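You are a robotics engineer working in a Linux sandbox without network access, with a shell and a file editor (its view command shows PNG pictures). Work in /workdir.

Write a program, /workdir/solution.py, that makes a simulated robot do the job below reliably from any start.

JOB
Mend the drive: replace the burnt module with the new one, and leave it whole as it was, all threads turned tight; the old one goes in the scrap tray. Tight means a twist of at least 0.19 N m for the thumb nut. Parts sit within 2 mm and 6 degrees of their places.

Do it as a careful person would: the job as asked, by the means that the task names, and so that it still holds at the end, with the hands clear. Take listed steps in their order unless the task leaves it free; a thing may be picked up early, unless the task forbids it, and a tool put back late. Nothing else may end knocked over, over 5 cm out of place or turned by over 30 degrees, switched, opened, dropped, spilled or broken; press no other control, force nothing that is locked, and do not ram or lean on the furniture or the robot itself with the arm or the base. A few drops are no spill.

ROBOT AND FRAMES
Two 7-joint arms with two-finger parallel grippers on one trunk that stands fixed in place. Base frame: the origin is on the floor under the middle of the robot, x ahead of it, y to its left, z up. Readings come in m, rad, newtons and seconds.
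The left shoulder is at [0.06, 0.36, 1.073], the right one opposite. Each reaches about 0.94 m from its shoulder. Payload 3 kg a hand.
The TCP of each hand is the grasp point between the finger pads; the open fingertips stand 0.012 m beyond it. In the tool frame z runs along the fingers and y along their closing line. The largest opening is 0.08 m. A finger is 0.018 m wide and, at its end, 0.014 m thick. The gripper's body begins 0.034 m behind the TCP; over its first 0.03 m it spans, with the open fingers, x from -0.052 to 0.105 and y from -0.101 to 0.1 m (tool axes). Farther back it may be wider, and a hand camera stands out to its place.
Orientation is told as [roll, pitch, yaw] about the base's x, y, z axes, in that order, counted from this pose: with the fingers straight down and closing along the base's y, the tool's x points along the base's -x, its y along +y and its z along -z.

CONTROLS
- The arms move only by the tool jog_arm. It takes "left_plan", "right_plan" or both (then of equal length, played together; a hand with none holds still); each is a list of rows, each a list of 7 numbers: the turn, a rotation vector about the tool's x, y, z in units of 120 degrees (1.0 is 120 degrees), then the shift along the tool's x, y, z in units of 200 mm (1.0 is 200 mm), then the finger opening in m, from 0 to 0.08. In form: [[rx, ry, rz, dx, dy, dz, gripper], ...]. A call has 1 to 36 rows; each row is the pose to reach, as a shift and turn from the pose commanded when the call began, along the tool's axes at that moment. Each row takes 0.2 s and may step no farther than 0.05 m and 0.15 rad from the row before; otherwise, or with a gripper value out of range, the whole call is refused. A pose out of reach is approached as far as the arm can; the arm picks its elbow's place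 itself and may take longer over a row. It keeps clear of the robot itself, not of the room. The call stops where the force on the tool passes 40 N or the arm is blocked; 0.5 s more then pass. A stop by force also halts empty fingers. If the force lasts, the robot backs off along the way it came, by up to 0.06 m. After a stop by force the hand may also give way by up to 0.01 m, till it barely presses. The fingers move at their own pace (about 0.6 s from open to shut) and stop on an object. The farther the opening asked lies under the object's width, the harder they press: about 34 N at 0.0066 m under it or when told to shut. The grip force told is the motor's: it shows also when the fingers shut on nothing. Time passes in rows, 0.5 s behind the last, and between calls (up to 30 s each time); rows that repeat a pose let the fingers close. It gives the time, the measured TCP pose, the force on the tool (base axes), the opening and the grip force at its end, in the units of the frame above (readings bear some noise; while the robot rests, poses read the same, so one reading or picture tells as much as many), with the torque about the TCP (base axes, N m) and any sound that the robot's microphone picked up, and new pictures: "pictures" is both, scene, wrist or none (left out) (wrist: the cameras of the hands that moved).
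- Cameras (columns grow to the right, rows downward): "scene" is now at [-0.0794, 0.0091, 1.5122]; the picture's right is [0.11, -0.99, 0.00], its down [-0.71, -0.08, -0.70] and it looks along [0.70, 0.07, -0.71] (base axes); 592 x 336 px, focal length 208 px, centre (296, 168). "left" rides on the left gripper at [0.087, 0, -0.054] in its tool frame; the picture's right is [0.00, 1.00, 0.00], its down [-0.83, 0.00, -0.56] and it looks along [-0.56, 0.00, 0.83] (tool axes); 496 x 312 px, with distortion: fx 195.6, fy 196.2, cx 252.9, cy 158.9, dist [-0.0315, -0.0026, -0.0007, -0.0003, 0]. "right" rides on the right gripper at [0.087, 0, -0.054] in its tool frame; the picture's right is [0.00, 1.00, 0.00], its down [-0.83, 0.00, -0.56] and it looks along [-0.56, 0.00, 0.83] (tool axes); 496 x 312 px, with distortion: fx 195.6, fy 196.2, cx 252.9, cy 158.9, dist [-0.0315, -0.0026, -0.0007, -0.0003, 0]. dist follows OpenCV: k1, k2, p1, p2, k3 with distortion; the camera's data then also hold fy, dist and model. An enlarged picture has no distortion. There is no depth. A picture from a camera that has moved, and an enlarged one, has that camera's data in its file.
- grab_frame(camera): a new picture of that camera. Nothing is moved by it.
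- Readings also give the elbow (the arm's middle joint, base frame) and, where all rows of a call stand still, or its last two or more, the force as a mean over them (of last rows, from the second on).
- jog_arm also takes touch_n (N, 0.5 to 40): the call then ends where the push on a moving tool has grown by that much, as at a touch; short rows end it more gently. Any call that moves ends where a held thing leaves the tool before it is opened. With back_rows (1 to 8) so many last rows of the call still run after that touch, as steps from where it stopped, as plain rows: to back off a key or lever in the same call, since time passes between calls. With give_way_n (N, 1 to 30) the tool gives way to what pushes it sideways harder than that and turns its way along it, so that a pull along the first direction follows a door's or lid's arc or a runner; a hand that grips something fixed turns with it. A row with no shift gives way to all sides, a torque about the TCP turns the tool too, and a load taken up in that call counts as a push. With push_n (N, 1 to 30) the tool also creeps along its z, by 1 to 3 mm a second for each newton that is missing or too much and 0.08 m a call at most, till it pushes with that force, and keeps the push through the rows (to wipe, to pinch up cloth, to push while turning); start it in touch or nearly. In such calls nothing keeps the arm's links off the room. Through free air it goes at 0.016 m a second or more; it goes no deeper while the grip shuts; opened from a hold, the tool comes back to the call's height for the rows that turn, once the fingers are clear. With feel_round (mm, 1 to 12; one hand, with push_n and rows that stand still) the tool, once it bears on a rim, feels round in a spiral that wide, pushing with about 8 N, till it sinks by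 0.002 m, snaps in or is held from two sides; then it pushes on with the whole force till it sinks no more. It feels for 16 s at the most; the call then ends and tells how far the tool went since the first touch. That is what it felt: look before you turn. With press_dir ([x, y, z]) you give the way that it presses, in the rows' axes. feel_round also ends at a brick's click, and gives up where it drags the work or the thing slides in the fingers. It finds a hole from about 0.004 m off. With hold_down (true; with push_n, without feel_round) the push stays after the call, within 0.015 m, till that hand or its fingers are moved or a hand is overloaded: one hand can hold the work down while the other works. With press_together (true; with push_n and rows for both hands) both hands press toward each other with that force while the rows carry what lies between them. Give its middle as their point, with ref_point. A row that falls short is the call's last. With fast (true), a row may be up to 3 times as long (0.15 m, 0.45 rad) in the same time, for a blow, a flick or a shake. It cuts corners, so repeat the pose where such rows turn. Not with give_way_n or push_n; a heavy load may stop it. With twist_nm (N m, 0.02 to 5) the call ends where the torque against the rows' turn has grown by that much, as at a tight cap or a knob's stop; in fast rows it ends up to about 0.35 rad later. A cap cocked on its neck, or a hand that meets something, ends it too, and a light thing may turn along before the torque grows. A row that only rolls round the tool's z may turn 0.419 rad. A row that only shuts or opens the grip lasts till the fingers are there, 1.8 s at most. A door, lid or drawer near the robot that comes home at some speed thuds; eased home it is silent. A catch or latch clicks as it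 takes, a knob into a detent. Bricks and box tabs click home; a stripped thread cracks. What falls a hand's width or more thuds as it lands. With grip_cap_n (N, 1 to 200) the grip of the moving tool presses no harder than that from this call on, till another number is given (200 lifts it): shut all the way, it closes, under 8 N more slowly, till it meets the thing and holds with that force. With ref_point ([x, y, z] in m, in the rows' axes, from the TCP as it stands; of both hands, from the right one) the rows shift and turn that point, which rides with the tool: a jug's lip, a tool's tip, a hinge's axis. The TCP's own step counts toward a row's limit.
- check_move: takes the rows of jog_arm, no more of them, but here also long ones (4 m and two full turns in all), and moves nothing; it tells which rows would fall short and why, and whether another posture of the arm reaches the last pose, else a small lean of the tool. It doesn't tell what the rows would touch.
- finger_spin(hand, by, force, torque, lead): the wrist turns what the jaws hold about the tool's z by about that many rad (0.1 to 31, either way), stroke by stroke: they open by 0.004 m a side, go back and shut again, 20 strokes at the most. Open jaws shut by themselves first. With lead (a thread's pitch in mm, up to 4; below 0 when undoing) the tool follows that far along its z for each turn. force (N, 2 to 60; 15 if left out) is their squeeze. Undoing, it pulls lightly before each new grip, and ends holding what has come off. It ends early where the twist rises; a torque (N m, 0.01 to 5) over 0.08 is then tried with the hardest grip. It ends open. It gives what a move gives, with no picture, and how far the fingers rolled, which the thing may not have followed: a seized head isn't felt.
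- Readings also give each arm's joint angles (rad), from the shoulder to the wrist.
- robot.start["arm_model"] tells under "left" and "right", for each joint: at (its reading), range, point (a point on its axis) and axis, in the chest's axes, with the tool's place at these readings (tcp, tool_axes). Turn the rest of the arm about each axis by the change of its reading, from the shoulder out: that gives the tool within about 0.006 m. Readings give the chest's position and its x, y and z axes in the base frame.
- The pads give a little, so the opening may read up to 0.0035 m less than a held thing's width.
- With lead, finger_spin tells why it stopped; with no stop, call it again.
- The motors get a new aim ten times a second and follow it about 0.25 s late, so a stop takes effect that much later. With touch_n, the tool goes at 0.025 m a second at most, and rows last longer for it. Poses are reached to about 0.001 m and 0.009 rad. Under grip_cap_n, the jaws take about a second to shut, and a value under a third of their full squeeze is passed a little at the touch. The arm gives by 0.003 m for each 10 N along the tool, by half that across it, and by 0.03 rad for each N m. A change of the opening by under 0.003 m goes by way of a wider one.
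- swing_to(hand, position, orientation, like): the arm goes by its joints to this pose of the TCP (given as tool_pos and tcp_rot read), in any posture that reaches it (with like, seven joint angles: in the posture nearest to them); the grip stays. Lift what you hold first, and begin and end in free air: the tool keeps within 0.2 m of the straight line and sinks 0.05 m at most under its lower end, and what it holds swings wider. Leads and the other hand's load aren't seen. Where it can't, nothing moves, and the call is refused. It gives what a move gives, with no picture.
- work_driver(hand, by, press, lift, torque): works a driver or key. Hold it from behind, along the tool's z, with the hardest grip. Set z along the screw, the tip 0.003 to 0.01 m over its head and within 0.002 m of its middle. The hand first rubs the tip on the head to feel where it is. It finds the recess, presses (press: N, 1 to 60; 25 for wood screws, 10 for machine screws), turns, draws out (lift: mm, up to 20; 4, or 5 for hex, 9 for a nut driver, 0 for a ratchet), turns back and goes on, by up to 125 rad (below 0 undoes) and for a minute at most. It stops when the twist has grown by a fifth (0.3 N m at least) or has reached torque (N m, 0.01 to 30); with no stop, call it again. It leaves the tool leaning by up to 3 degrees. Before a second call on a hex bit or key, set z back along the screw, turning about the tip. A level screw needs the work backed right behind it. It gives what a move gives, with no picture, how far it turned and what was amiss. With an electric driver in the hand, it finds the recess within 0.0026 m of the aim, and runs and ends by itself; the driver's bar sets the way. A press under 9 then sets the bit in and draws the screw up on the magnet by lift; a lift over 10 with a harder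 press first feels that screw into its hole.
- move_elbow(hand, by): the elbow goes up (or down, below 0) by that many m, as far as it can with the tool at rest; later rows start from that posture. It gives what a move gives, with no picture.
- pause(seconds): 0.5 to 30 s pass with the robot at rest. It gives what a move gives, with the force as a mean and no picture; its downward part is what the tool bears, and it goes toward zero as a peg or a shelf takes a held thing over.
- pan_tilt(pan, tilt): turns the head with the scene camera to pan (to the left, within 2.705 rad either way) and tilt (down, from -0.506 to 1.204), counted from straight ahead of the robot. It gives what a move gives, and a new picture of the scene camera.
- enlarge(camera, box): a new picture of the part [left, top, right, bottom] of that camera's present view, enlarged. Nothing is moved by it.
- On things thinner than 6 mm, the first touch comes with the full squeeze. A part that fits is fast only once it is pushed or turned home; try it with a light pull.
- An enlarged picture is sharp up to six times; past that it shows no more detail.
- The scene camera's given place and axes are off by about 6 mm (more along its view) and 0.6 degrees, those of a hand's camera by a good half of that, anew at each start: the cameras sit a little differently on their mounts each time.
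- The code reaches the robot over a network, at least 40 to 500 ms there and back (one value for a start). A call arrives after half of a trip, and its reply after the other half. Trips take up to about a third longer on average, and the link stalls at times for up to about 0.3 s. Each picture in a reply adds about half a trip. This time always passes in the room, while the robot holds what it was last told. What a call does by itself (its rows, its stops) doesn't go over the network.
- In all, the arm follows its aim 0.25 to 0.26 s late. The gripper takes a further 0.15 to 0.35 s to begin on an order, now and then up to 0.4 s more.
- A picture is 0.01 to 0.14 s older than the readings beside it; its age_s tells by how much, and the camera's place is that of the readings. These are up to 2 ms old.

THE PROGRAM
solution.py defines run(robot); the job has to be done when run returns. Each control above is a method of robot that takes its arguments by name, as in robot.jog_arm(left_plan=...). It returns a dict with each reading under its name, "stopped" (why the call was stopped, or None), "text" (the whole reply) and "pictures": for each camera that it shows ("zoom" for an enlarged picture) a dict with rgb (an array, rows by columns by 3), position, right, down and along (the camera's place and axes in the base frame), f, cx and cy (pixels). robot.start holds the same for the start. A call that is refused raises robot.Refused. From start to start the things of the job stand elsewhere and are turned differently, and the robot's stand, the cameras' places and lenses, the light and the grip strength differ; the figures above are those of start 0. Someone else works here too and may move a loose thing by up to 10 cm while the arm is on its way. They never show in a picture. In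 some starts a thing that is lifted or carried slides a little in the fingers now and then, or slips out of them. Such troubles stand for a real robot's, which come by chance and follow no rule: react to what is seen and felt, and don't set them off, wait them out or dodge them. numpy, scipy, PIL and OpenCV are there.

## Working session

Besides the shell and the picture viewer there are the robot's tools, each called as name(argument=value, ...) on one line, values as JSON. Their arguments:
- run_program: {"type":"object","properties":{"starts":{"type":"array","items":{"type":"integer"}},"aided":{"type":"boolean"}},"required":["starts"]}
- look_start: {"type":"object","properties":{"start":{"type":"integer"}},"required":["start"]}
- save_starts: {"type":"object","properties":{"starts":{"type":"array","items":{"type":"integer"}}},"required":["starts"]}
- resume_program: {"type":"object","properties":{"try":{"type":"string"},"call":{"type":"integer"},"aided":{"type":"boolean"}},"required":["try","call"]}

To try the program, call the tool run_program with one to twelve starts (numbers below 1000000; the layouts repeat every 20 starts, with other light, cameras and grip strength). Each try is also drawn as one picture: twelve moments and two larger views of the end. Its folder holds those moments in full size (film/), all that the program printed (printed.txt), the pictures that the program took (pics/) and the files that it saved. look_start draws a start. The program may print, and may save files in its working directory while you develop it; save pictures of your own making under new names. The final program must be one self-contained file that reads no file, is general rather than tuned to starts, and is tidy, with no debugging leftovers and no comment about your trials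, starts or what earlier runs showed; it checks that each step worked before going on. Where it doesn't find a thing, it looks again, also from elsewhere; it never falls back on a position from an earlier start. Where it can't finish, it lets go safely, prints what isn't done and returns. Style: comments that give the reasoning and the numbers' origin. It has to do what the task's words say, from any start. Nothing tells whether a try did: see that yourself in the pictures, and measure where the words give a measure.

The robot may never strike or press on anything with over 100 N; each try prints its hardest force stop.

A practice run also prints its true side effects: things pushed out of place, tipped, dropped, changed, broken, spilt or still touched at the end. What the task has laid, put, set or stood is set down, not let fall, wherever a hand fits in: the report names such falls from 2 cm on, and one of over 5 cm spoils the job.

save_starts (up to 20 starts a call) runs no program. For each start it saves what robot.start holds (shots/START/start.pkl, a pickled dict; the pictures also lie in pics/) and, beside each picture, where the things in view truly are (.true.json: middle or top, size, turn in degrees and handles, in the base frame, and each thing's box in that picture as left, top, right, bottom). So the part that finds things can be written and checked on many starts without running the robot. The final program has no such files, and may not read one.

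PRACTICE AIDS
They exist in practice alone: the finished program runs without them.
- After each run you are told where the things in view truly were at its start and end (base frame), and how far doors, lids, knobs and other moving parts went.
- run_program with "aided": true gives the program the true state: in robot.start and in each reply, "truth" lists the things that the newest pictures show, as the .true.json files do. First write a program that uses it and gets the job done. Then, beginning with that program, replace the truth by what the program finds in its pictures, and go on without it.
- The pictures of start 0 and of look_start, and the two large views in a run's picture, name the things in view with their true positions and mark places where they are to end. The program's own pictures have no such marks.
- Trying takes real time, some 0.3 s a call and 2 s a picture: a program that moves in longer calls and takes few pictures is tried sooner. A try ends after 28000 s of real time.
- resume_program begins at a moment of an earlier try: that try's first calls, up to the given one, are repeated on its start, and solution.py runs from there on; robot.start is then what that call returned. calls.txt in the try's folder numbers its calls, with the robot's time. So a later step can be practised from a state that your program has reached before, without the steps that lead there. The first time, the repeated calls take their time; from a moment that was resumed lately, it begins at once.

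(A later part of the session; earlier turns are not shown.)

View /workdir/runs/025_start0/film.png

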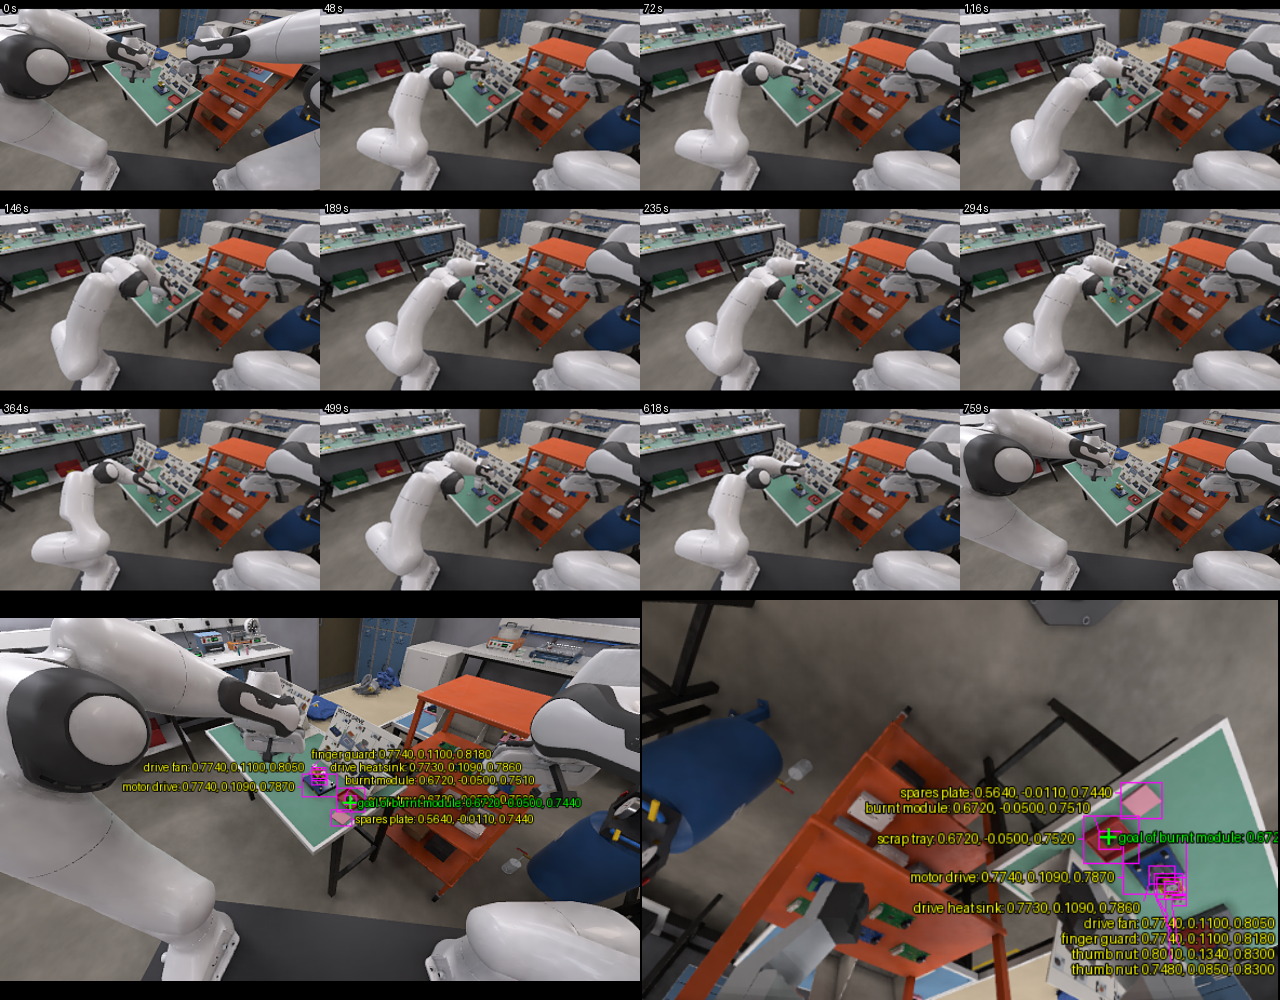

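```bash
cd /workdir; cat > lg.sh <<'E'
#!/bin/bash
# lg.sh RUN FROM TO : compact log between two call numbers
awk -v a=${2:-0} -v b=${3:-99999} '{n=substr($2,2)+0; if(n>=a && n<=b) print}' runs/$1/log.txt | grep -v -e "> travel" -e "> spot" -e "> inspect" -e "> nut_h" -e "> release" -e "< spot True" | sed -E 's/ +/ /g; s/ cpu [0-9.]+//; s/STOP stopped in row ([0-9]+) \(left hand\): the force on the tool chan/TOUCH\1/; s/\[ /[/g; s/ \]/]/g; s/^ //' | cut -c1-190
E
./lg.sh 025_start0 94 260
```

```text
246.8 #94 jog n4 rz0.00 d [0.4 -0.1 -30.] g34.4 -> [720.9 211.3 783.5] j7 1.19 gap 34.4 F [-0.4, -0.1, 0.2] Tz -0.04 
246.8 #94 > set_aside finger guard
246.8 #94 > pick finger guard
249.0 #95 jog n8 rz0.39 d [69.4 -97.8 -98.] g80.0 -> [776.4 105.1 883.3] j7 1.01 gap 80.0 F [-0.2, 0.4, 0.3] Tz 0.01 
249.0 #96 match m034_96_drive 0.70 (776.4 107.4 740.0 y-138.9 t0.0) ERR [-0.6 0.4 -0.] y0.1 tilt 0
249.0 #96 match m035_96_finger_guard 0.84 (776.3 107.2 813.0 y-139.0 t0.0) ERR [-0.7 0.2 -0.] y0.0 tilt 0
251.4 #97 jog n2 rz-0.01 d [-1.3 1.2 31.] g66.0 -> [776.9 108.3 851.6] j7 1.01 gap 65.9 F [-0.3, 0.1, 0.1] Tz 0.0 
252.4 #98 jog n2 rz-0.00 d [1.2 -0.5 11.6] g66.0 -> [775.5 107.3 839.2] j7 1.02 gap 65.9 F [-0.7, 0.2, -0.2] Tz 0.05 
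253.2 #99 jog n1 rz0.00 d [-0.6 -0.6 -0.8] g66.0 -> [776.7 107. 840.8] j7 1.02 gap 65.9 F [-0.1, -0.2, 0.1] Tz 0.01 
254.1 #100 jog n1 rz0.00 d [0.1 0.4 0.8] g66.0 -> [776.5 107. 839.9] j7 1.01 gap 65.9 F [-0.5, -0.2, 0.7] Tz 0.02 
255.5 #101 jog n4 rz-0.01 d [-0. 0.3 13.4] g66.0 {'touch_n': 10} -> [775.7 107.1 825.9] j7 1.01 gap 65.9 F [1.1, 0.3, 0.6] Tz -0.04 
256.3 #102 jog n1 rz-0.01 d [-0.5 -0.3 -0.6] g66.0 -> [776.2 107. 827.6] j7 1.02 gap 65.9 F [-0.2, 0.0, 0.1] Tz 0.03 
258.2 #103 jog n1 rz0.00 d [0. 0. 0.] g0.0 -> [776.4 107.1 827.3] j7 1.02 gap 49.2 F [0.0, 0.2, 0.2] Tz 0.0 
258.2 #103 > lift
260.0 #104 jog n6 rz0.00 d [-0.3 0.1 -35.7] g0.0 -> [776.5 107. 863.2] j7 1.02 gap 49.2 F [-0.1, 0.3, -0.9] Tz 0.01 
260.0 #105 match m036_105_finger_guard 0.75 (776.7 107.3 848.8 y-138.3 t0.3) ERR [-0.3 0.2 -0.2] y-0.3 tilt 0
260.0 #105 < held finger guard tool off grip [0.2 0. -0.7] [-0.1 -0.2 0.6] ERR [-0.3 0.2 -0.2] y-0.3 tilt 0
260.0 #105 > park
263.4 #106 jog n10 rz0.00 d [61.4 122.9 90.5] g0.0 -> [649.5 160.3 772.6] j7 0.98 gap 49.2 F [-0.2, 0.1, -1.1] Tz -0.03 
263.4 #107 match m037_107_finger_guard 0.77 (649.3 160.4 758.3 y-138.2 t0.1) ERR [0.3 0.4 0.3] y-0.2 tilt 0
263.4 #107 < held finger guard tool off grip [0.2 0. -0.7] [-0.1 -0.2 0.6] ERR [0.3 0.4 0.3] y-0.2 tilt 0
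263.4 #107 > set_down
266.7 #108 jog n11 rz0.00 d [-0.2 -0.8 20.3] g0.0 {'touch_n': 5} -> [650.3 159.1 754.2] j7 0.98 gap 49.2 F [-0.8, 0.5, 4.0] Tz 0.03 
268.0 #109 jog n1 rz0.00 d [0. 0. 0.] g60.2 -> [650.3 159.3 752.3] j7 0.98 gap 60.3 F [-0.6, -0.5, 0.3] Tz 0.0 
269.4 #110 jog n4 rz-0.00 d [-0.1 -0.1 -30.] g60.2 -> [649.6 159.2 781.5] j7 0.98 gap 60.3 F [0.3, 1.0, 0.9] Tz 0.0 
269.4 #110 > set_aside fan
269.4 #110 > pick fan
271.4 #111 jog n7 rz0.00 d [-61.6 -122.8 -100.6] g80.0 -> [776.7 108. 882.7] j7 1.02 gap 80.1 F [-0.2, -0.1, -1.7] Tz -0.02 
271.4 #112 match m038_112_drive 0.66 (776.6 107.3 740.0 y-138.8 t0.0) ERR [-0.4 0.3 -0.] y0.2 tilt 0
271.4 #112 match m039_112_fan 0.77 (776.5 107.1 798.0 y-138.9 t0.0) ERR [-0.5 0.1 0.5] y0.1 tilt 0
273.8 #113 jog n3 rz0.00 d [0.5 -0.8 41.1] g66.0 -> [777.4 107.1 842.3] j7 1.02 gap 66.0 F [0.3, 0.2, -1.0] Tz -0.04 
274.8 #114 jog n2 rz0.00 d [0.7 0.5 12.3] g66.0 -> [776.3 106.8 829.4] j7 1.02 gap 66.0 F [0.2, 0.6, 0.4] Tz -0.01 
276.4 #115 jog n5 rz0.00 d [-0.4 0.1 16.9] g66.0 {'touch_n': 10} -> [776.5 106.8 812.3] j7 1.02 gap 66.0 F [0.0, 0.2, 0.9] Tz -0.03 
278.1 #116 jog n1 rz0.00 d [0. 0. 0.] g0.0 -> [776.5 106.9 812.4] j7 1.02 gap 49.7 F [-0.5, -0.8, -0.2] Tz 0.01 
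278.1 #116 > lift
280.6 #117 jog n9 rz-0.00 d [0.2 -0.2 -51.6] g0.0 -> [776.9 106. 863.8] j7 1.02 gap 49.7 F [0.0, 0.4, -0.7] Tz 0.01 
280.6 #118 match m040_118_fan 0.74 (777.3 106.9 849.3 y-138.9 t0.4) ERR [0.3 0.9 -0.2] y0.1 tilt 0
280.6 #118 < held fan tool off grip [0.8 0. 0.] [0.1 0.6 -0.1] ERR [0.3 0.9 -0.2] y0.1 tilt 0
280.6 #118 > park
283.9 #119 jog n10 rz-0.00 d [-109.9 121.1 90.6] g0.0 -> [780.4 270.5 773.8] j7 0.78 gap 49.7 F [-0.7, 0.0, 0.1] Tz -0.01 
283.9 #120 match m041_120_fan 0.75 (780.6 270.9 759.4 y-138.9 t0.5) ERR [-0.5 0.8 -0.1] y0.1 tilt 0
283.9 #120 < held fan tool off grip [0.7 0. 0.1] [0.2 0.6 -0.1] ERR [-0.5 0.8 -0.1] y0.1 tilt 0
283.9 #120 > set_down
287.2 #121 jog n11 rz-0.00 d [0.9 -0.2 21.4] g0.0 {'touch_n': 5} -> [780.6 269.2 754.2] j7 0.78 gap 49.7 F [0.9, 0.3, 3.8] Tz -0.02 
288.4 #122 jog n1 rz0.00 d [0. 0. 0.] g60.7 -> [779.6 269.5 752.8] j7 0.77 gap 60.6 F [-1.1, 0.8, 2.7] Tz 0.05 
289.9 #123 jog n4 rz0.00 d [0.5 -0.1 -30.] g60.7 -> [779.4 268.7 781.1] j7 0.77 gap 60.3 F [-0.4, 0.5, 0.0] Tz 0.0 
289.9 #123 > set_aside heat sink
289.9 #123 > pick heat sink
291.9 #124 jog n7 rz-0.00 d [109.8 -120.1 -99.1] g80.0 -> [775.6 107. 882.7] j7 1.03 gap 80.1 F [-0.6, 0.5, 0.2] Tz 0.03 
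291.9 #125 match m042_125_drive 0.63 (776.7 107.7 740.0 y-138.7 t0.0) ERR [-0.3 0.7 -0.] y0.3 tilt 0
291.9 #125 match m043_125_heat_sink 0.67 (776.4 107.2 774.0 y-138.9 t0.0) ERR [-0.6 0.2 -0.] y0.1 tilt 0
294.2 #126 jog n3 rz0.01 d [-0.3 -1. 55.9] g66.0 -> [776.6 106. 826.6] j7 1.02 gap 65.9 F [0.0, -0.2, -0.3] Tz 0.0 
295.2 #127 jog n2 rz-0.00 d [-0.5 1. 11.6] g66.0 -> [776.6 107.4 815.4] j7 1.02 gap 65.9 F [-0.5, -0.5, -0.6] Tz 0.0 
297.1 #128 jog n6 rz-0.00 d [0.4 -0. 21.4] g66.0 {'touch_n': 10} -> [777. 107.9 794.2] j7 1.02 gap 65.9 F [0.0, 0.0, 0.3] Tz 0.03 
297.9 #129 jog n1 rz0.01 d [1. -0.1 0.2] g66.0 -> [777.1 106.9 794.3] j7 1.01 gap 65.9 F [-0.7, 0.5, -1.0] Tz -0.03 
299.1 #130 jog n1 rz0.00 d [0. 0. 0.] g0.0 -> [776.1 107. 794.] j7 1.01 gap 49.4 F [0.0, 0.0, -0.3] Tz 0.01 
299.1 #130 > lift
302.3 #131 jog n13 rz-0.00 d [0.2 -0.3 -75.5] g0.0 -> [776. 106.5 869.3] j7 1.02 gap 49.4 F [-0.3, -1.0, -0.8] Tz 0.03 
302.3 #132 match m044_132_heat_sink 0.69 (776.1 106.8 849.4 y-138.9 t0.3) ERR [0. -0.3 0.4] y0.1 tilt 0
302.3 #132 < held heat sink tool off grip [0.3 0. 0.] [0.2 0.4 0.1] ERR [0. -0.3 0.4] y0.1 tilt 0
302.3 #132 > park
306.0 #133 jog n12 rz-0.00 d [174.9 143.4 91.2] g0.0 -> [549.9 100.8 778.1] j7 1.13 gap 49.4 F [-1.0, 0.4, -1.3] Tz 0.02 
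306.0 #134 match m045_134_heat_sink 0.68 (549.6 101.1 758.4 y-139.0 t0.1) ERR [-0.3 0.1 0.4] y0.0 tilt 0
306.0 #134 < held heat sink tool off grip [0.3 0. 0.] [0.2 0.3 0.1] ERR [-0.3 0.1 0.4] y0.0 tilt 0
306.0 #134 > set_down
309.6 #135 jog n11 rz-0.00 d [0.3 -1. 20.4] g0.0 {'touch_n': 5} -> [550.8 99.2 760.3] j7 1.14 gap 49.4 F [-0.5, 0.4, -0.3] Tz -0.01 TOUCH11ged by as muc 
310.8 #136 jog n1 rz0.00 d [0. 0. 0.] g60.4 -> [550.8 99.2 760.3] j7 1.14 gap 60.8 F [-0.2, 0.5, 0.5] Tz 0.01 
312.2 #137 jog n4 rz0.00 d [0.1 -0.1 -30.] g60.4 -> [550.4 99.7 790.8] j7 1.14 gap 60.8 F [-0.7, 0.1, -0.5] Tz 0.0 
312.2 #137 > scrap burnt module
312.2 #137 > pick burnt module
315.7 #138 jog n14 rz1.57 d [-175.6 -143.2 -91.8] g80.0 -> [777.1 107.2 881.3] j7 -0.44 gap 79.6 F [0.4, -0.4, -0.8] Tz 0.0 
315.7 #139 match m046_139_drive 0.72 (776.6 107.6 740.0 y-138.8 t0.0) ERR [-0.4 0.6 -0.] y0.2 tilt 0
315.7 #139 match m047_139_burnt_module 0.66 (776.4 107.4 760.0 y-139.0 t0.0) ERR [-0.6 0.4 -0.] y0.0 tilt 0
318.2 #140 jog n5 rz-0.00 d [47.9 0.1 80.1] g50.0 -> [745.6 143.5 801.7] j7 -0.58 gap 49.8 F [-1.3, 0.1, -0.3] Tz 0.01 
319.4 #141 jog n3 rz0.00 d [-21.3 -0.5 17.9] g50.0 -> [761. 123.3 790.8] j7 -0.55 gap 49.8 F [0.0, 0.5, -0.1] Tz -0.01 
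320.2 #142 jog n1 rz0.00 d [-0.4 1.2 -0.1] g50.0 -> [763.2 123.3 791.1] j7 -0.55 gap 49.8 F [-0.6, 0.5, -0.6] Tz -0.01 
321.0 #143 jog n1 rz0.00 d [1.1 -0.5 -0.2] g50.0 -> [762.2 124.4 790.9] j7 -0.56 gap 49.8 F [-0.2, 0.0, -0.3] Tz 0.01 
322.4 #144 jog n4 rz-0.01 d [-0.5 -0.5 13.4] g50.0 {'touch_n': 10} -> [764.6 121.1 778.] j7 -0.56 gap 49.8 F [0.1, -0.4, 0.5] Tz 0.01 
324.2 #145 jog n1 rz0.00 d [0. 0. 0.] g0.0 -> [764.6 121. 778.2] j7 -0.56 gap 39.0 F [-0.1, 0.4, 0.1] Tz 0.04 
324.2 #145 > lift
326.2 #146 jog n7 rz-0.00 d [4.2 -0.1 -20.2] g0.0 -> [758. 128.1 796.3] j7 -0.56 gap 39.0 F [0.6, -0.4, -0.6] Tz -0.01 
327.4 #147 jog n3 rz-0.00 d [48.1 0.3 -14.9] g0.0 -> [724.9 165.7 797.] j7 -0.61 gap 39.0 F [-0.1, 0.4, -0.4] Tz -0.01 
327.4 #148 match m048_148_burnt_module 0.82 (734.6 154.3 775.8 y-139.0 t16.2) ERR [-1.1 0.8 -3.4] y-0.0 tilt 0
327.4 #148 < held burnt module tool off grip [3.6 0.1 1.2] [0.2 -16.4 -0.1] ERR [-1.1 0.8 -3.4] y-0.0 tilt 0
331.2 #149 jog n14 rz-0.06 d [-103.5 -183. 19.6] g0.0 -> [656.2 -32.4 809.6] j7 -0.31 gap 38.8 F [-0.2, -0.2, -0.4] Tz 0.01 
331.2 #150 match m049_150_scrap_tray 0.53 (672.4 -50.9 740.0 y44.7 t0.0) ERR [0.4 -0.9 0.5] y-0.3 tilt 0
331.2 #151 match m050_151_burnt_module 0.82 (670.3 -46.7 793.6 y-135.1 t0.1) ERR [-0.7 0.3 -3.4] y-0.1 tilt 16
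331.2 #151 < held burnt module tool off grip [3.3 0.1 1.4] [0.2 -16.5 -0.1] ERR [-0.7 0.3 -3.4] y-0.1 tilt 16
331.2 #151 > set_down scrap tray
333.7 #152 jog n4 rz0.00 d [15.9 -1.4 32.2] g0.0 -> [658.1 -37.2 774.1] j7 -0.31 gap 38.8 F [0.8, -0.6, -0.2] Tz -0.01 
336.4 #153 jog n9 rz-0.01 d [9.5 0.6 13.] g0.0 {'touch_n': 5} -> [658.1 -36.3 760.5] j7 -0.31 gap 38.5 F [0.3, 0.3, 0.0] Tz -0.02 TOUCH9ged by as much 
337.6 #154 jog n1 rz0.00 d [0. 0. 0.] g49.5 -> [658.1 -36.3 760.5] j7 -0.31 gap 50.0 F [-0.5, -0.9, 0.4] Tz 0.01 
339.0 #155 jog n4 rz-0.00 d [-16.5 -0.1 -25.] g49.5 -> [658.2 -35.6 790.8] j7 -0.30 gap 50.0 F [0.2, 0.6, 0.6] Tz 0.01 
341.0 #156 jog n7 rz0.00 d [-30.5 -0.7 -8.3] g80.0 -> [672.4 -51.1 813.8] j7 -0.17 gap 79.9 F [0.7, -0.1, -1.2] Tz 0.01 
341.0 #157 match m051_157_scrap_tray 0.56 (671.8 -50.5 740.0 y44.5 t0.0) ERR [-0.2 -0.5 0.5] y-0.5 tilt 0
341.0 #157 match m052_157_burnt_module 0.75 (672.0 -50.4 744.0 y-136.2 t0.0) ERR [-0. -0.4 0.] y-0.2 tilt 0
341.0 #157 > fit new module
341.0 #157 > pick new module
345.3 #158 jog n15 rz-1.70 d [104.4 -48.4 3.8] g80.0 -> [563.8 -11.9 810.8] j7 1.39 gap 79.9 F [0.4, 0.8, -0.3] Tz -0.03 
345.3 #159 match m053_159_new_module 0.68 (564.9 -10.4 746.7 y-38.4 t0.0) ERR [0.9 0.6 -1.3] y-0.4 tilt 0
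347.2 #160 jog n4 rz0.01 d [16. 0.1 21.2] g50.0 -> [555.1 -23.7 790.] j7 1.69 gap 49.6 F [0.7, 0.5, -0.4] Tz -0.01 
348.3 #161 jog n2 rz-0.00 d [4.7 0.5 11.4] g50.0 -> [553.4 -25.1 776.8] j7 1.69 gap 49.6 F [0.7, -1.1, 0.0] Tz 0.01 
349.1 #162 jog n1 rz-0.00 d [-1.2 0.1 -0.6] g50.0 -> [553.3 -24. 778.] j7 1.69 gap 49.6 F [0.6, 1.3, -0.6] Tz 0.02 
349.9 #163 jog n1 rz0.00 d [-0.1 -0.7 0.3] g50.0 -> [554.5 -23.9 778.1] j7 1.69 gap 49.6 F [-0.6, 0.0, 0.1] Tz -0.03 
351.4 #164 jog n4 rz-0.00 d [4.5 0.2 12.4] g50.0 {'touch_n': 10} -> [554.5 -24.2 764.9] j7 1.69 gap 49.6 F [0.3, -0.3, 0.4] Tz -0.03 
352.9 #165 jog n1 rz0.00 d [0. 0. 0.] g0.0 -> [554.2 -24.7 765.] j7 1.69 gap 38.9 F [-0.3, 0.6, 0.4] Tz 0.02 
352.9 #165 > lift
354.3 #166 jog n4 rz-0.00 d [-5.2 -0.1 -17.2] g0.0 -> [553.7 -25. 783.1] j7 1.69 gap 38.9 F [0.3, 0.1, 0.3] Tz 0.01 
354.3 #167 match m054_167_new_module 0.84 (563.6 -12.7 766.0 y-38.4 t0.3) ERR [0.6 0.3 0.] y-0.4 tilt 0
354.3 #167 < held new module tool off grip [-1.3 -0. 1.8] [0.1 0. 0.] ERR [0.6 0.3 0.] y-0.4 tilt 0
358.9 #168 jog n17 rz1.68 d [-248.6 -17.3 62.5] g0.0 -> [727. 164.1 796.4] j7 -0.49 gap 38.9 F [-0.3, 0.2, -0.3] Tz -0.03 
358.9 #169 match m055_169_new_module 0.82 (737.8 151.7 778.8 y-139.0 t0.2) ERR [0.8 -0.3 -0.2] y-0.0 tilt 0
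358.9 #169 < held new module tool off grip [-0.6 -0. 1.5] [0.1 -0.2 0.1] ERR [0.8 -0.3 -0.2] y-0.0 tilt 0
360.8 #170 jog n4 rz-0.00 d [-46.8 0.4 20.5] g0.0 -> [760.3 127. 790.3] j7 -0.46 gap 38.9 F [0.0, 0.1, -0.1] Tz -0.02 
360.8 #170 > line_up
360.8 #171 match m056_171_new_module 0.83 (769.6 116.0 769.0 y-138.5 t16.6) ERR [-0.1 -0.5 -4.3] y-0.5 tilt 0
360.8 #171 < held new module tool off grip [2.8 0. 1.7] [0.2 -16.7 0.1] ERR [-0.1 -0.5 -4.3] y-0.5 tilt 0
360.8 #172 match m057_172_drive 0.50 (776.7 107.3 740.0 y-138.8 t0.0) ERR [-0.3 0.3 -0.] y0.2 tilt 0
363.0 #173 jog n3 rz0.00 d [-3.9 -0.3 7.4] g0.0 -> [764.2 121.7 783.6] j7 -0.60 gap 38.9 F [0.0, -0.4, -0.5] Tz 0.02 
363.9 #174 jog n1 rz0.00 d [0.5 -0. -0.7] g0.0 -> [764.2 122.2 783.8] j7 -0.60 gap 38.9 F [-0.4, 0.1, -0.8] Tz 0.0 
363.9 #175 match m058_175_new_module 0.86 (777.5 107.1 771.7 y-138.8 t16.7) ERR [0.2 -0.4 0.4] y0.2 tilt 17
363.9 #175 < held new module tool off grip [-1.3 0. 1.7] [0.2 0. 0.] ERR [0.2 -0.4 0.4] y0.2 tilt 17
363.9 #176 match m059_176_drive 0.62 (776.6 107.6 740.0 y-138.4 t0.0) ERR [-0.4 0.6 -0.] y0.6 tilt 0
366.1 #177 jog n3 rz-0.01 d [-3.6 -0.4 0.5] g0.0 -> [765.8 121. 785.8] j7 -0.46 gap 38.9 F [0.1, 0.5, -0.5] Tz 0.03 
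366.9 #178 jog n1 rz-0.01 d [-0.9 -0.8 1.1] g0.0 -> [765.7 118.6 785.2] j7 -0.45 gap 38.9 F [-0.5, 0.0, -0.6] Tz -0.02 
367.7 #179 jog n1 rz0.00 d [0.6 0.9 -0.] g0.0 -> [766.3 119.8 784.8] j7 -0.46 gap 38.9 F [-0.5, 0.2, -0.1] Tz 0.02 
367.7 #180 match m060_180_new_module 0.84 (774.6 109.9 764.0 y-138.4 t17.0) ERR [0. 0.4 -4.3] y-0.4 tilt 0
367.7 #180 < held new module tool off grip [2. 0.1 1.9] [0.2 -16.7 -0.] ERR [0. 0.4 -4.3] y-0.4 tilt 0
367.7 #181 match m061_181_drive 0.52 (776.7 107.5 740.0 y-138.8 t0.0) ERR [-0.3 0.5 -0.] y0.2 tilt 0
370.0 #182 jog n3 rz0.01 d [2.6 0.1 -0.1] g0.0 -> [764.1 121.1 784.6] j7 -0.61 gap 38.9 F [0.8, 0.5, 0.0] Tz 0.01 
370.8 #183 jog n1 rz-0.00 d [0.9 0.5 0.3] g0.0 -> [764.4 122.7 782.8] j7 -0.62 gap 38.9 F [0.7, -1.3, -0.6] Tz 0.02 
371.6 #184 jog n1 rz-0.00 d [-0.9 -0.7 -0.7] g0.0 -> [764.7 121.7 784.] j7 -0.61 gap 38.9 F [0.3, 0.2, -0.4] Tz -0.02 
371.6 #185 match m062_185_new_module 0.86 (777.7 106.2 772.4 y-138.7 t16.9) ERR [0.4 -0.3 0.1] y0.3 tilt 17
371.6 #185 < held new module tool off grip [-1.2 0. 1.6] [0.2 0.1 -0.] ERR [0.4 -0.3 0.1] y0.3 tilt 17
371.6 #186 match m063_186_drive 0.56 (777.2 107.2 740.0 y-138.8 t0.0) ERR [0.2 0.2 -0.] y0.2 tilt 0
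373.9 #187 jog n3 rz0.00 d [-3.2 0.2 0.8] g0.0 -> [766.5 119.4 784.9] j7 -0.47 gap 38.9 F [0.0, -0.3, -0.7] Tz -0.01 
374.8 #188 jog n1 rz-0.01 d [-0.2 -0. -0.2] g0.0 -> [766.7 119.5 785.9] j7 -0.47 gap 38.9 F [0.4, 0.8, -0.1] Tz -0.01 
375.6 #189 jog n1 rz0.00 d [0.2 -0.2 0.8] g0.0 -> [766.7 119.1 784.4] j7 -0.46 gap 38.9 F [0.1, -0.1, -0.5] Tz 0.0 
377.2 #190 jog n5 rz0.00 d [2.3 0.1 6.9] g0.0 {'touch_n': 10} -> [767. 119.3 778.3] j7 -0.48 gap 38.9 F [-0.9, 0.7, 0.7] Tz 0.02 
378.4 #191 jog n3 rz-0.00 d [1. -0.3 2.5] g0.0 {'touch_n': 6} -> [766.9 119.2 778.1] j7 -0.47 gap 38.9 F [-2.1, 1.2, 6.7] Tz -0.02 
380.5 #192 jog n1 rz0.00 d [0. 0. 0.] g49.9 -> [766.6 119.3 778.1] j7 -0.47 gap 50.1 F [-0.6, -0.6, -0.6] Tz -0.01 
381.9 #193 jog n4 rz0.00 d [2.6 0. -32.2] g49.9 -> [758.7 128. 804.6] j7 -0.48 gap 50.1 F [0.4, 0.8, -0.1] Tz 0.02 
383.8 #194 jog n6 rz-0.00 d [-49.7 0.3 -66.5] g80.0 -> [776.1 106.6 882.6] j7 -0.39 gap 79.9 F [-0.5, -0.4, -0.2] Tz 0.01 
383.8 #194 > check_seated new module
383.8 #195 match m064_195_drive 0.71 (776.5 107.4 740.0 y-138.8 t0.0) ERR [-0.5 0.4 -0.] y0.2 tilt 0
383.8 #195 match m065_195_new_module 0.81 (776.3 107.7 760.0 y-138.8 t0.0) ERR [-0.7 -0.3 -0.] y0.2 tilt 0
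383.8 #195 > fit heat sink
383.8 #195 > pick heat sink
388.1 #196 jog n14 rz1.57 d [142.1 -174.1 69.4] g80.0 -> [552.5 99.3 814.3] j7 -1.54 gap 79.9 F [0.8, -0.9, 0.4] Tz 0.0 
388.1 #197 match m066_197_heat_sink 0.60 (551.0 100.0 740.0 y-138.8 t0.0) ERR [0. -0. 0.] y0.2 tilt 0
389.6 #198 jog n2 rz-0.00 d [-0.3 -1. 21.2] g66.0 -> [551.8 99.7 792.4] j7 -1.51 gap 65.9 F [-0.3, 0.0, -1.1] Tz 0.0 
390.6 #199 jog n2 rz0.00 d [-0.4 -0.7 11.4] g66.0 -> [550.3 99.5 781.6] j7 -1.50 gap 65.9 F [-0.8, -0.6, 0.9] Tz 0.0 
391.5 #200 jog n1 rz0.00 d [0.9 0.1 0.6] g66.0 -> [551.6 101. 780.6] j7 -1.50 gap 65.9 F [-0.9, -0.1, 0.5] Tz 0.01 
392.3 #201 jog n1 rz0.00 d [-1.1 0.4 -0.4] g66.0 -> [550.7 99.1 781.2] j7 -1.50 gap 65.9 F [0.8, 0.2, -0.4] Tz -0.02 
394.1 #202 jog n6 rz-0.00 d [0.8 -0.4 21.2] g66.0 {'touch_n': 10} -> [550.8 100. 759.9] j7 -1.47 gap 65.9 F [-0.1, 0.2, -0.8] Tz -0.02 
395.9 #203 jog n1 rz0.00 d [0. 0. 0.] g0.0 -> [550.8 100.3 760.1] j7 -1.48 gap 49.7 F [-0.1, 0.1, -0.5] Tz -0.03 
395.9 #203 > lift
397.3 #204 jog n4 rz-0.00 d [0. 0.1 -18.] g0.0 -> [551. 100.5 778.1] j7 -1.50 gap 49.7 F [0.4, -0.4, -0.8] Tz 0.01 
397.3 #205 match m067_205_heat_sink 0.71 (550.6 100.5 758.2 y-139.2 t0.5) ERR [-0.4 0.6 0.2] y-0.2 tilt 0
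397.3 #205 < held heat sink tool off grip [-0.1 0.1 0.5] [0.1 0.3 0.] ERR [-0.4 0.6 0.2] y-0.2 tilt 0
400.9 #206 jog n12 rz-0.01 d [175.1 142.9 -91.2] g0.0 -> [776.7 106.9 868.7] j7 -1.85 gap 49.7 F [-0.2, -0.2, -2.4] Tz 0.02 
400.9 #206 > line_up
400.9 #207 match m068_207_heat_sink 0.68 (776.5 107.1 849.3 y-138.4 t0.3) ERR [-0.6 0.1 0.3] y-0.4 tilt 1
400.9 #207 < held heat sink tool off grip [-0.1 0.1 0.5] [0.2 0.4 0.1] ERR [-0.6 0.1 0.3] y-0.4 tilt 1
400.9 #208 match m069_208_drive 0.73 (776.5 107.2 740.0 y-138.7 t0.0) ERR [-0.5 0.2 -0.] y0.3 tilt 0
403.3 #209 jog n2 rz0.01 d [0.1 -0.1 11.9] g0.0 -> [777.7 108.4 857.4] j7 -1.86 gap 49.7 F [-0.3, -0.6, -0.9] Tz 0.01 
404.1 #210 jog n1 rz-0.00 d [-1.8 0.1 0.4] g0.0 -> [775.8 106.3 857.] j7 -1.86 gap 49.7 F [0.2, -0.2, -1.4] Tz 0.03 
404.9 #211 jog n1 rz-0.00 d [1. -0.3 0.] g0.0 -> [776.1 107.4 856.4] j7 -1.86 gap 49.7 F [-0.2, -0.1, -0.6] Tz 0.01 
406.7 #212 jog n6 rz-0.00 d [-0. 0.4 8.4] g0.0 {'touch_n': 10} -> [776.9 107.6 848.7] j7 -1.85 gap 49.7 F [0.2, 0.4, -1.2] Tz 0.02 
410.1 #213 jog n14 rz0.01 d [-1. 0.2 55.2] g0.0 {'touch_n': 12} -> [776.6 107.2 794.] j7 -1.84 gap 49.7 F [2.4, 2.1, 0.0] Tz -0.03 
411.4 #214 jog n3 rz0.00 d [-0.2 -0.1 2.] g0.0 {'touch_n': 6} -> [776.6 107. 793.7] j7 -1.85 gap 49.7 F [1.9, 1.4, 2.9] Tz -0.01 
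413.3 #215 jog n1 rz0.00 d [0. 0. 0.] g60.7 -> [776.6 107. 793.7] j7 -1.85 gap 60.8 F [0.6, -0.1, -0.4] Tz 0.01 
414.7 #216 jog n4 rz0.00 d [0.1 -0.1 -30.] g60.7 -> [776. 106.9 821.5] j7 -1.85 gap 60.8 F [0.9, 0.5, -0.1] Tz 0.01 
416.1 #217 jog n4 rz-0.00 d [0.7 -0.2 -61.3] g80.0 -> [775.4 107.9 881.9] j7 -1.87 gap 79.4 F [0.4, 1.1, 1.0] Tz -0.01 
416.1 #217 > check_seated heat sink
416.1 #218 match m070_218_drive 0.71 (776.4 107.4 740.0 y-138.7 t0.0) ERR [-0.6 0.4 -0.] y0.3 tilt 0
416.1 #218 match m071_218_heat_sink 0.71 (776.4 107.3 774.0 y-138.8 t0.0) ERR [-0.6 0.3 -0.] y0.2 tilt 0
416.1 #218 > fit fan
416.1 #218 > pick fan
419.4 #219 jog n7 rz0.00 d [110.9 -117.4 77.5] g80.0 -> [782.5 269.8 806.2] j7 -2.05 gap 79.4 F [-1.0, -0.3, -0.5] Tz 0.0 
419.4 #220 match m072_220_fan 0.79 (780.1 269.5 740.0 y-139.0 t0.0) ERR [-0.9 0.5 0.5] y0.0 tilt 0
420.9 #221 jog n2 rz0.00 d [-1.3 -1.2 22.3] g66.0 -> [780.1 268.7 783.4] j7 -2.04 gap 65.6 F [-0.1, 0.9, 0.0] Tz 0.03 
421.9 #222 jog n2 rz0.00 d [0.6 -0.6 11.4] g66.0 -> [781.1 269.3 771.8] j7 -2.04 gap 65.6 F [-0.7, -0.6, -0.6] Tz 0.01 
422.7 #223 jog n1 rz0.00 d [-0.6 -0.8 -0.2] g66.0 -> [780.1 270.2 772.2] j7 -2.05 gap 65.6 F [-0.4, -0.5, 0.9] Tz -0.01 
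423.5 #224 jog n1 rz-0.01 d [-0.4 0.6 0.2] g66.0 -> [780.1 269.1 772.] j7 -2.04 gap 65.6 F [0.4, 0.6, 0.6] Tz -0.01 
425.2 #225 jog n5 rz0.00 d [0.3 -0.3 17.5] g66.0 {'touch_n': 10} -> [780.1 269.8 753.9] j7 -2.04 gap 65.6 F [-0.8, -0.5, -0.3] Tz -0.01 
426.9 #226 jog n1 rz0.00 d [0. 0. 0.] g0.0 -> [780.1 269.4 754.6] j7 -2.04 gap 49.4 F [0.3, -0.9, 0.1] Tz 0.03 
426.9 #226 > lift
428.3 #227 jog n4 rz-0.00 d [0.1 -0.1 -18.] g0.0 -> [780.6 269.5 771.3] j7 -2.04 gap 49.4 F [-1.0, -0.1, 0.0] Tz 0.02 
428.3 #228 match m073_228_fan 0.75 (780.0 269.6 758.0 y-138.9 t0.5) ERR [-1. -0.4 -0.5] y0.1 tilt 0
428.3 #228 < held fan tool off grip [0. 0.1 0.9] [0.2 0.6 -0.1] ERR [-1. -0.4 -0.5] y0.1 tilt 0
431.5 #229 jog n10 rz-0.00 d [-109.3 119.4 -92.3] g0.0 -> [776.7 108.2 864.2] j7 -1.87 gap 49.4 F [-0.2, -0.6, -0.2] Tz -0.01 
431.5 #229 > line_up
431.5 #230 match m074_230_fan 0.74 (776.4 108.5 850.6 y-139.0 t0.3) ERR [-0.6 -0.5 0.1] y0.0 tilt 0
431.5 #230 < held fan tool off grip [0. 0.1 0.9] [0.3 0.7 -0.1] ERR [-0.6 -0.5 0.1] y0.0 tilt 0
431.5 #231 match m075_231_drive 0.74 (776.4 107.2 740.0 y-138.7 t0.0) ERR [-0.6 0.2 -0.] y0.3 tilt 0
433.9 #232 jog n2 rz-0.01 d [-0.9 1. 13.1] g0.0 -> [777. 107.7 850.8] j7 -1.86 gap 49.4 F [0.2, -0.6, 0.2] Tz -0.01 
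434.7 #233 jog n1 rz0.00 d [-0.8 0.1 -0.3] g0.0 -> [775.7 106.7 850.6] j7 -1.86 gap 49.4 F [-0.6, 0.4, 0.1] Tz -0.02 
435.6 #234 jog n1 rz0.00 d [0.9 0.2 -0.5] g0.0 -> [777.4 106.8 851.8] j7 -1.86 gap 49.4 F [-0.5, 0.4, -0.6] Tz 0.0 
437.6 #235 jog n7 rz0.00 d [-0.5 -0.8 9.7] g0.0 {'touch_n': 10} -> [776.2 106.6 841.9] j7 -1.86 gap 49.4 F [0.8, 0.8, 0.3] Tz 0.03 
439.8 #236 jog n8 rz-0.01 d [-0. 0. 30.3] g0.0 {'touch_n': 12} -> [776.5 107. 811.6] j7 -1.85 gap 49.4 F [0.3, 0.0, -0.4] Tz 0.0 
440.8 #237 jog n2 rz0.00 d [0. -0.1 1.5] g0.0 {'touch_n': 6} -> [776.7 107.4 811.2] j7 -1.86 gap 49.4 F [0.6, -1.2, 3.0] Tz -0.04 
442.5 #238 jog n1 rz0.00 d [0. 0. 0.] g60.4 -> [776.8 107.3 810.6] j7 -1.86 gap 60.2 F [0.7, -0.1, -1.0] Tz 0.02 
444.0 #239 jog n4 rz-0.00 d [0.3 -0.3 -30.] g60.4 -> [776.9 107.3 840.5] j7 -1.86 gap 60.2 F [-0.5, 0.8, -0.6] Tz 0.02 
445.2 #240 jog n3 rz-0.00 d [-0.1 -0.7 -42.3] g80.0 -> [775.9 107.1 882.1] j7 -1.86 gap 80.2 F [0.6, 0.1, -0.8] Tz 0.01 
445.2 #240 > check_seated fan
445.2 #241 match m076_241_drive 0.70 (776.3 107.8 740.0 y-138.7 t0.0) ERR [-0.7 0.8 -0.] y0.3 tilt 0
445.2 #241 match m077_241_fan 0.77 (776.5 108.1 798.0 y-138.7 t0.0) ERR [-0.5 0.1 0.5] y0.3 tilt 0
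445.2 #241 > fit finger guard
445.2 #241 > pick finger guard
448.3 #242 jog n7 rz-0.00 d [-58.9 -121.9 82.1] g80.0 -> [650.8 159.9 799.5] j7 -1.74 gap 80.2 F [-0.8, 0.6, -0.5] Tz -0.04 
448.3 #243 match m078_243_finger_guard 0.79 (650.1 158.7 740.0 y-138.1 t0.0) ERR [-0.9 -0.3 0.] y-0.1 tilt 0
450.2 #244 jog n2 rz-0.01 d [-1. 0.5 21.] g66.0 -> [650.7 158.4 779.6] j7 -1.72 gap 66.0 F [0.0, 0.3, -0.1] Tz 0.02 
451.2 #245 jog n2 rz-0.00 d [-0.3 -0.7 12.6] g66.0 -> [649.1 158.2 766.6] j7 -1.71 gap 66.0 F [-0.3, -0.1, -0.5] Tz 0.01 
452.1 #246 jog n1 rz0.00 d [1.1 0.3 -0.4] g66.0 -> [651.3 158.8 767.] j7 -1.71 gap 66.0 F [0.0, 0.5, 0.8] Tz 0.0 
452.9 #247 jog n1 rz0.00 d [-1. -0.8 -0.] g66.0 -> [649.1 159.1 766.3] j7 -1.71 gap 66.0 F [1.0, 0.4, 1.0] Tz 0.01 
454.3 #248 jog n4 rz-0.00 d [0.4 1. 12.8] g66.0 {'touch_n': 10} -> [651.5 158.7 753.9] j7 -1.71 gap 66.0 F [0.1, 1.1, -0.2] Tz -0.02 
455.1 #249 jog n1 rz-0.00 d [-1.1 -1. 0.4] g66.0 -> [649.2 159.3 753.8] j7 -1.71 gap 66.0 F [0.4, 0.9, 0.1] Tz 0.0 
457.1 #250 jog n1 rz0.00 d [0. 0. 0.] g0.0 -> [649.5 158.8 753.6] j7 -1.70 gap 49.1 F [-0.2, 0.3, -0.2] Tz -0.01 
457.1 #250 > lift
458.5 #251 jog n4 rz-0.00 d [0. -0. -18.] g0.0 -> [649.3 158.5 772.] j7 -1.71 gap 49.1 F [0.0, 0.0, -0.1] Tz 0.04 
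458.5 #252 match m079_252_finger_guard 0.78 (649.0 158.9 759.0 y-138.1 t0.3) ERR [-1. -0.1 -0.] y-0.1 tilt 0
458.5 #252 < held finger guard tool off grip [-0.3 0.1 0.2] [0.1 0.3 0.1] ERR [-1. -0.1 -0.] y-0.1 tilt 0
461.6 #253 jog n10 rz0.01 d [60.7 122.7 -91.] g0.0 -> [776.3 107.8 862.3] j7 -1.87 gap 49.1 F [-1.0, 0.7, -0.3] Tz -0.01 
461.6 #253 > line_up
461.6 #254 match m080_254_finger_guard 0.75 (776.3 108.4 849.0 y-138.7 t0.3) ERR [-0.7 0.4 -0.] y0.3 tilt 0
461.6 #254 < held finger guard tool off grip [-0.3 0.1 0.2] [0.2 0.3 0.1] ERR [-0.7 0.4 -0.] y0.3 tilt 0
461.6 #255 match m081_255_drive 0.75 (776.5 107.4 740.0 y-138.7 t0.0) ERR [-0.5 0.4 -0.] y0.3 tilt 0
464.1 #256 jog n2 rz0.00 d [-0.5 1. 11.6] g0.0 -> [777.2 106.7 851.1] j7 -1.87 gap 49.1 F [0.5, -0.2, -0.1] Tz 0.0 
464.9 #257 jog n1 rz0.00 d [-0.3 -0.9 0.3] g0.0 -> [775.7 107.9 850.5] j7 -1.87 gap 49.1 F [0.3, 0.2, 0.0] Tz -0.01 
465.7 #258 jog n1 rz0.00 d [-0. 1. -0.3] g0.0 -> [776.6 107. 850.6] j7 -1.86 gap 49.1 F [-0.2, -0.2, -0.8] Tz 0.03 
467.5 #259 jog n6 rz0.00 d [-0.2 -0.2 8.8] g0.0 {'touch_n': 10} -> [776.9 106.7 841.5] j7 -1.87 gap 49.1 F [0.1, -0.5, -0.6] Tz -0.03 
468.9 #260 jog n4 rz0.00 d [-0.1 -0.7 15.2] g0.0 {'touch_n': 12} -> [776.7 107. 826.8] j7 -1.86 gap 49.1 F [-0.3, 0.3, -0.4] Tz -0.02 
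```

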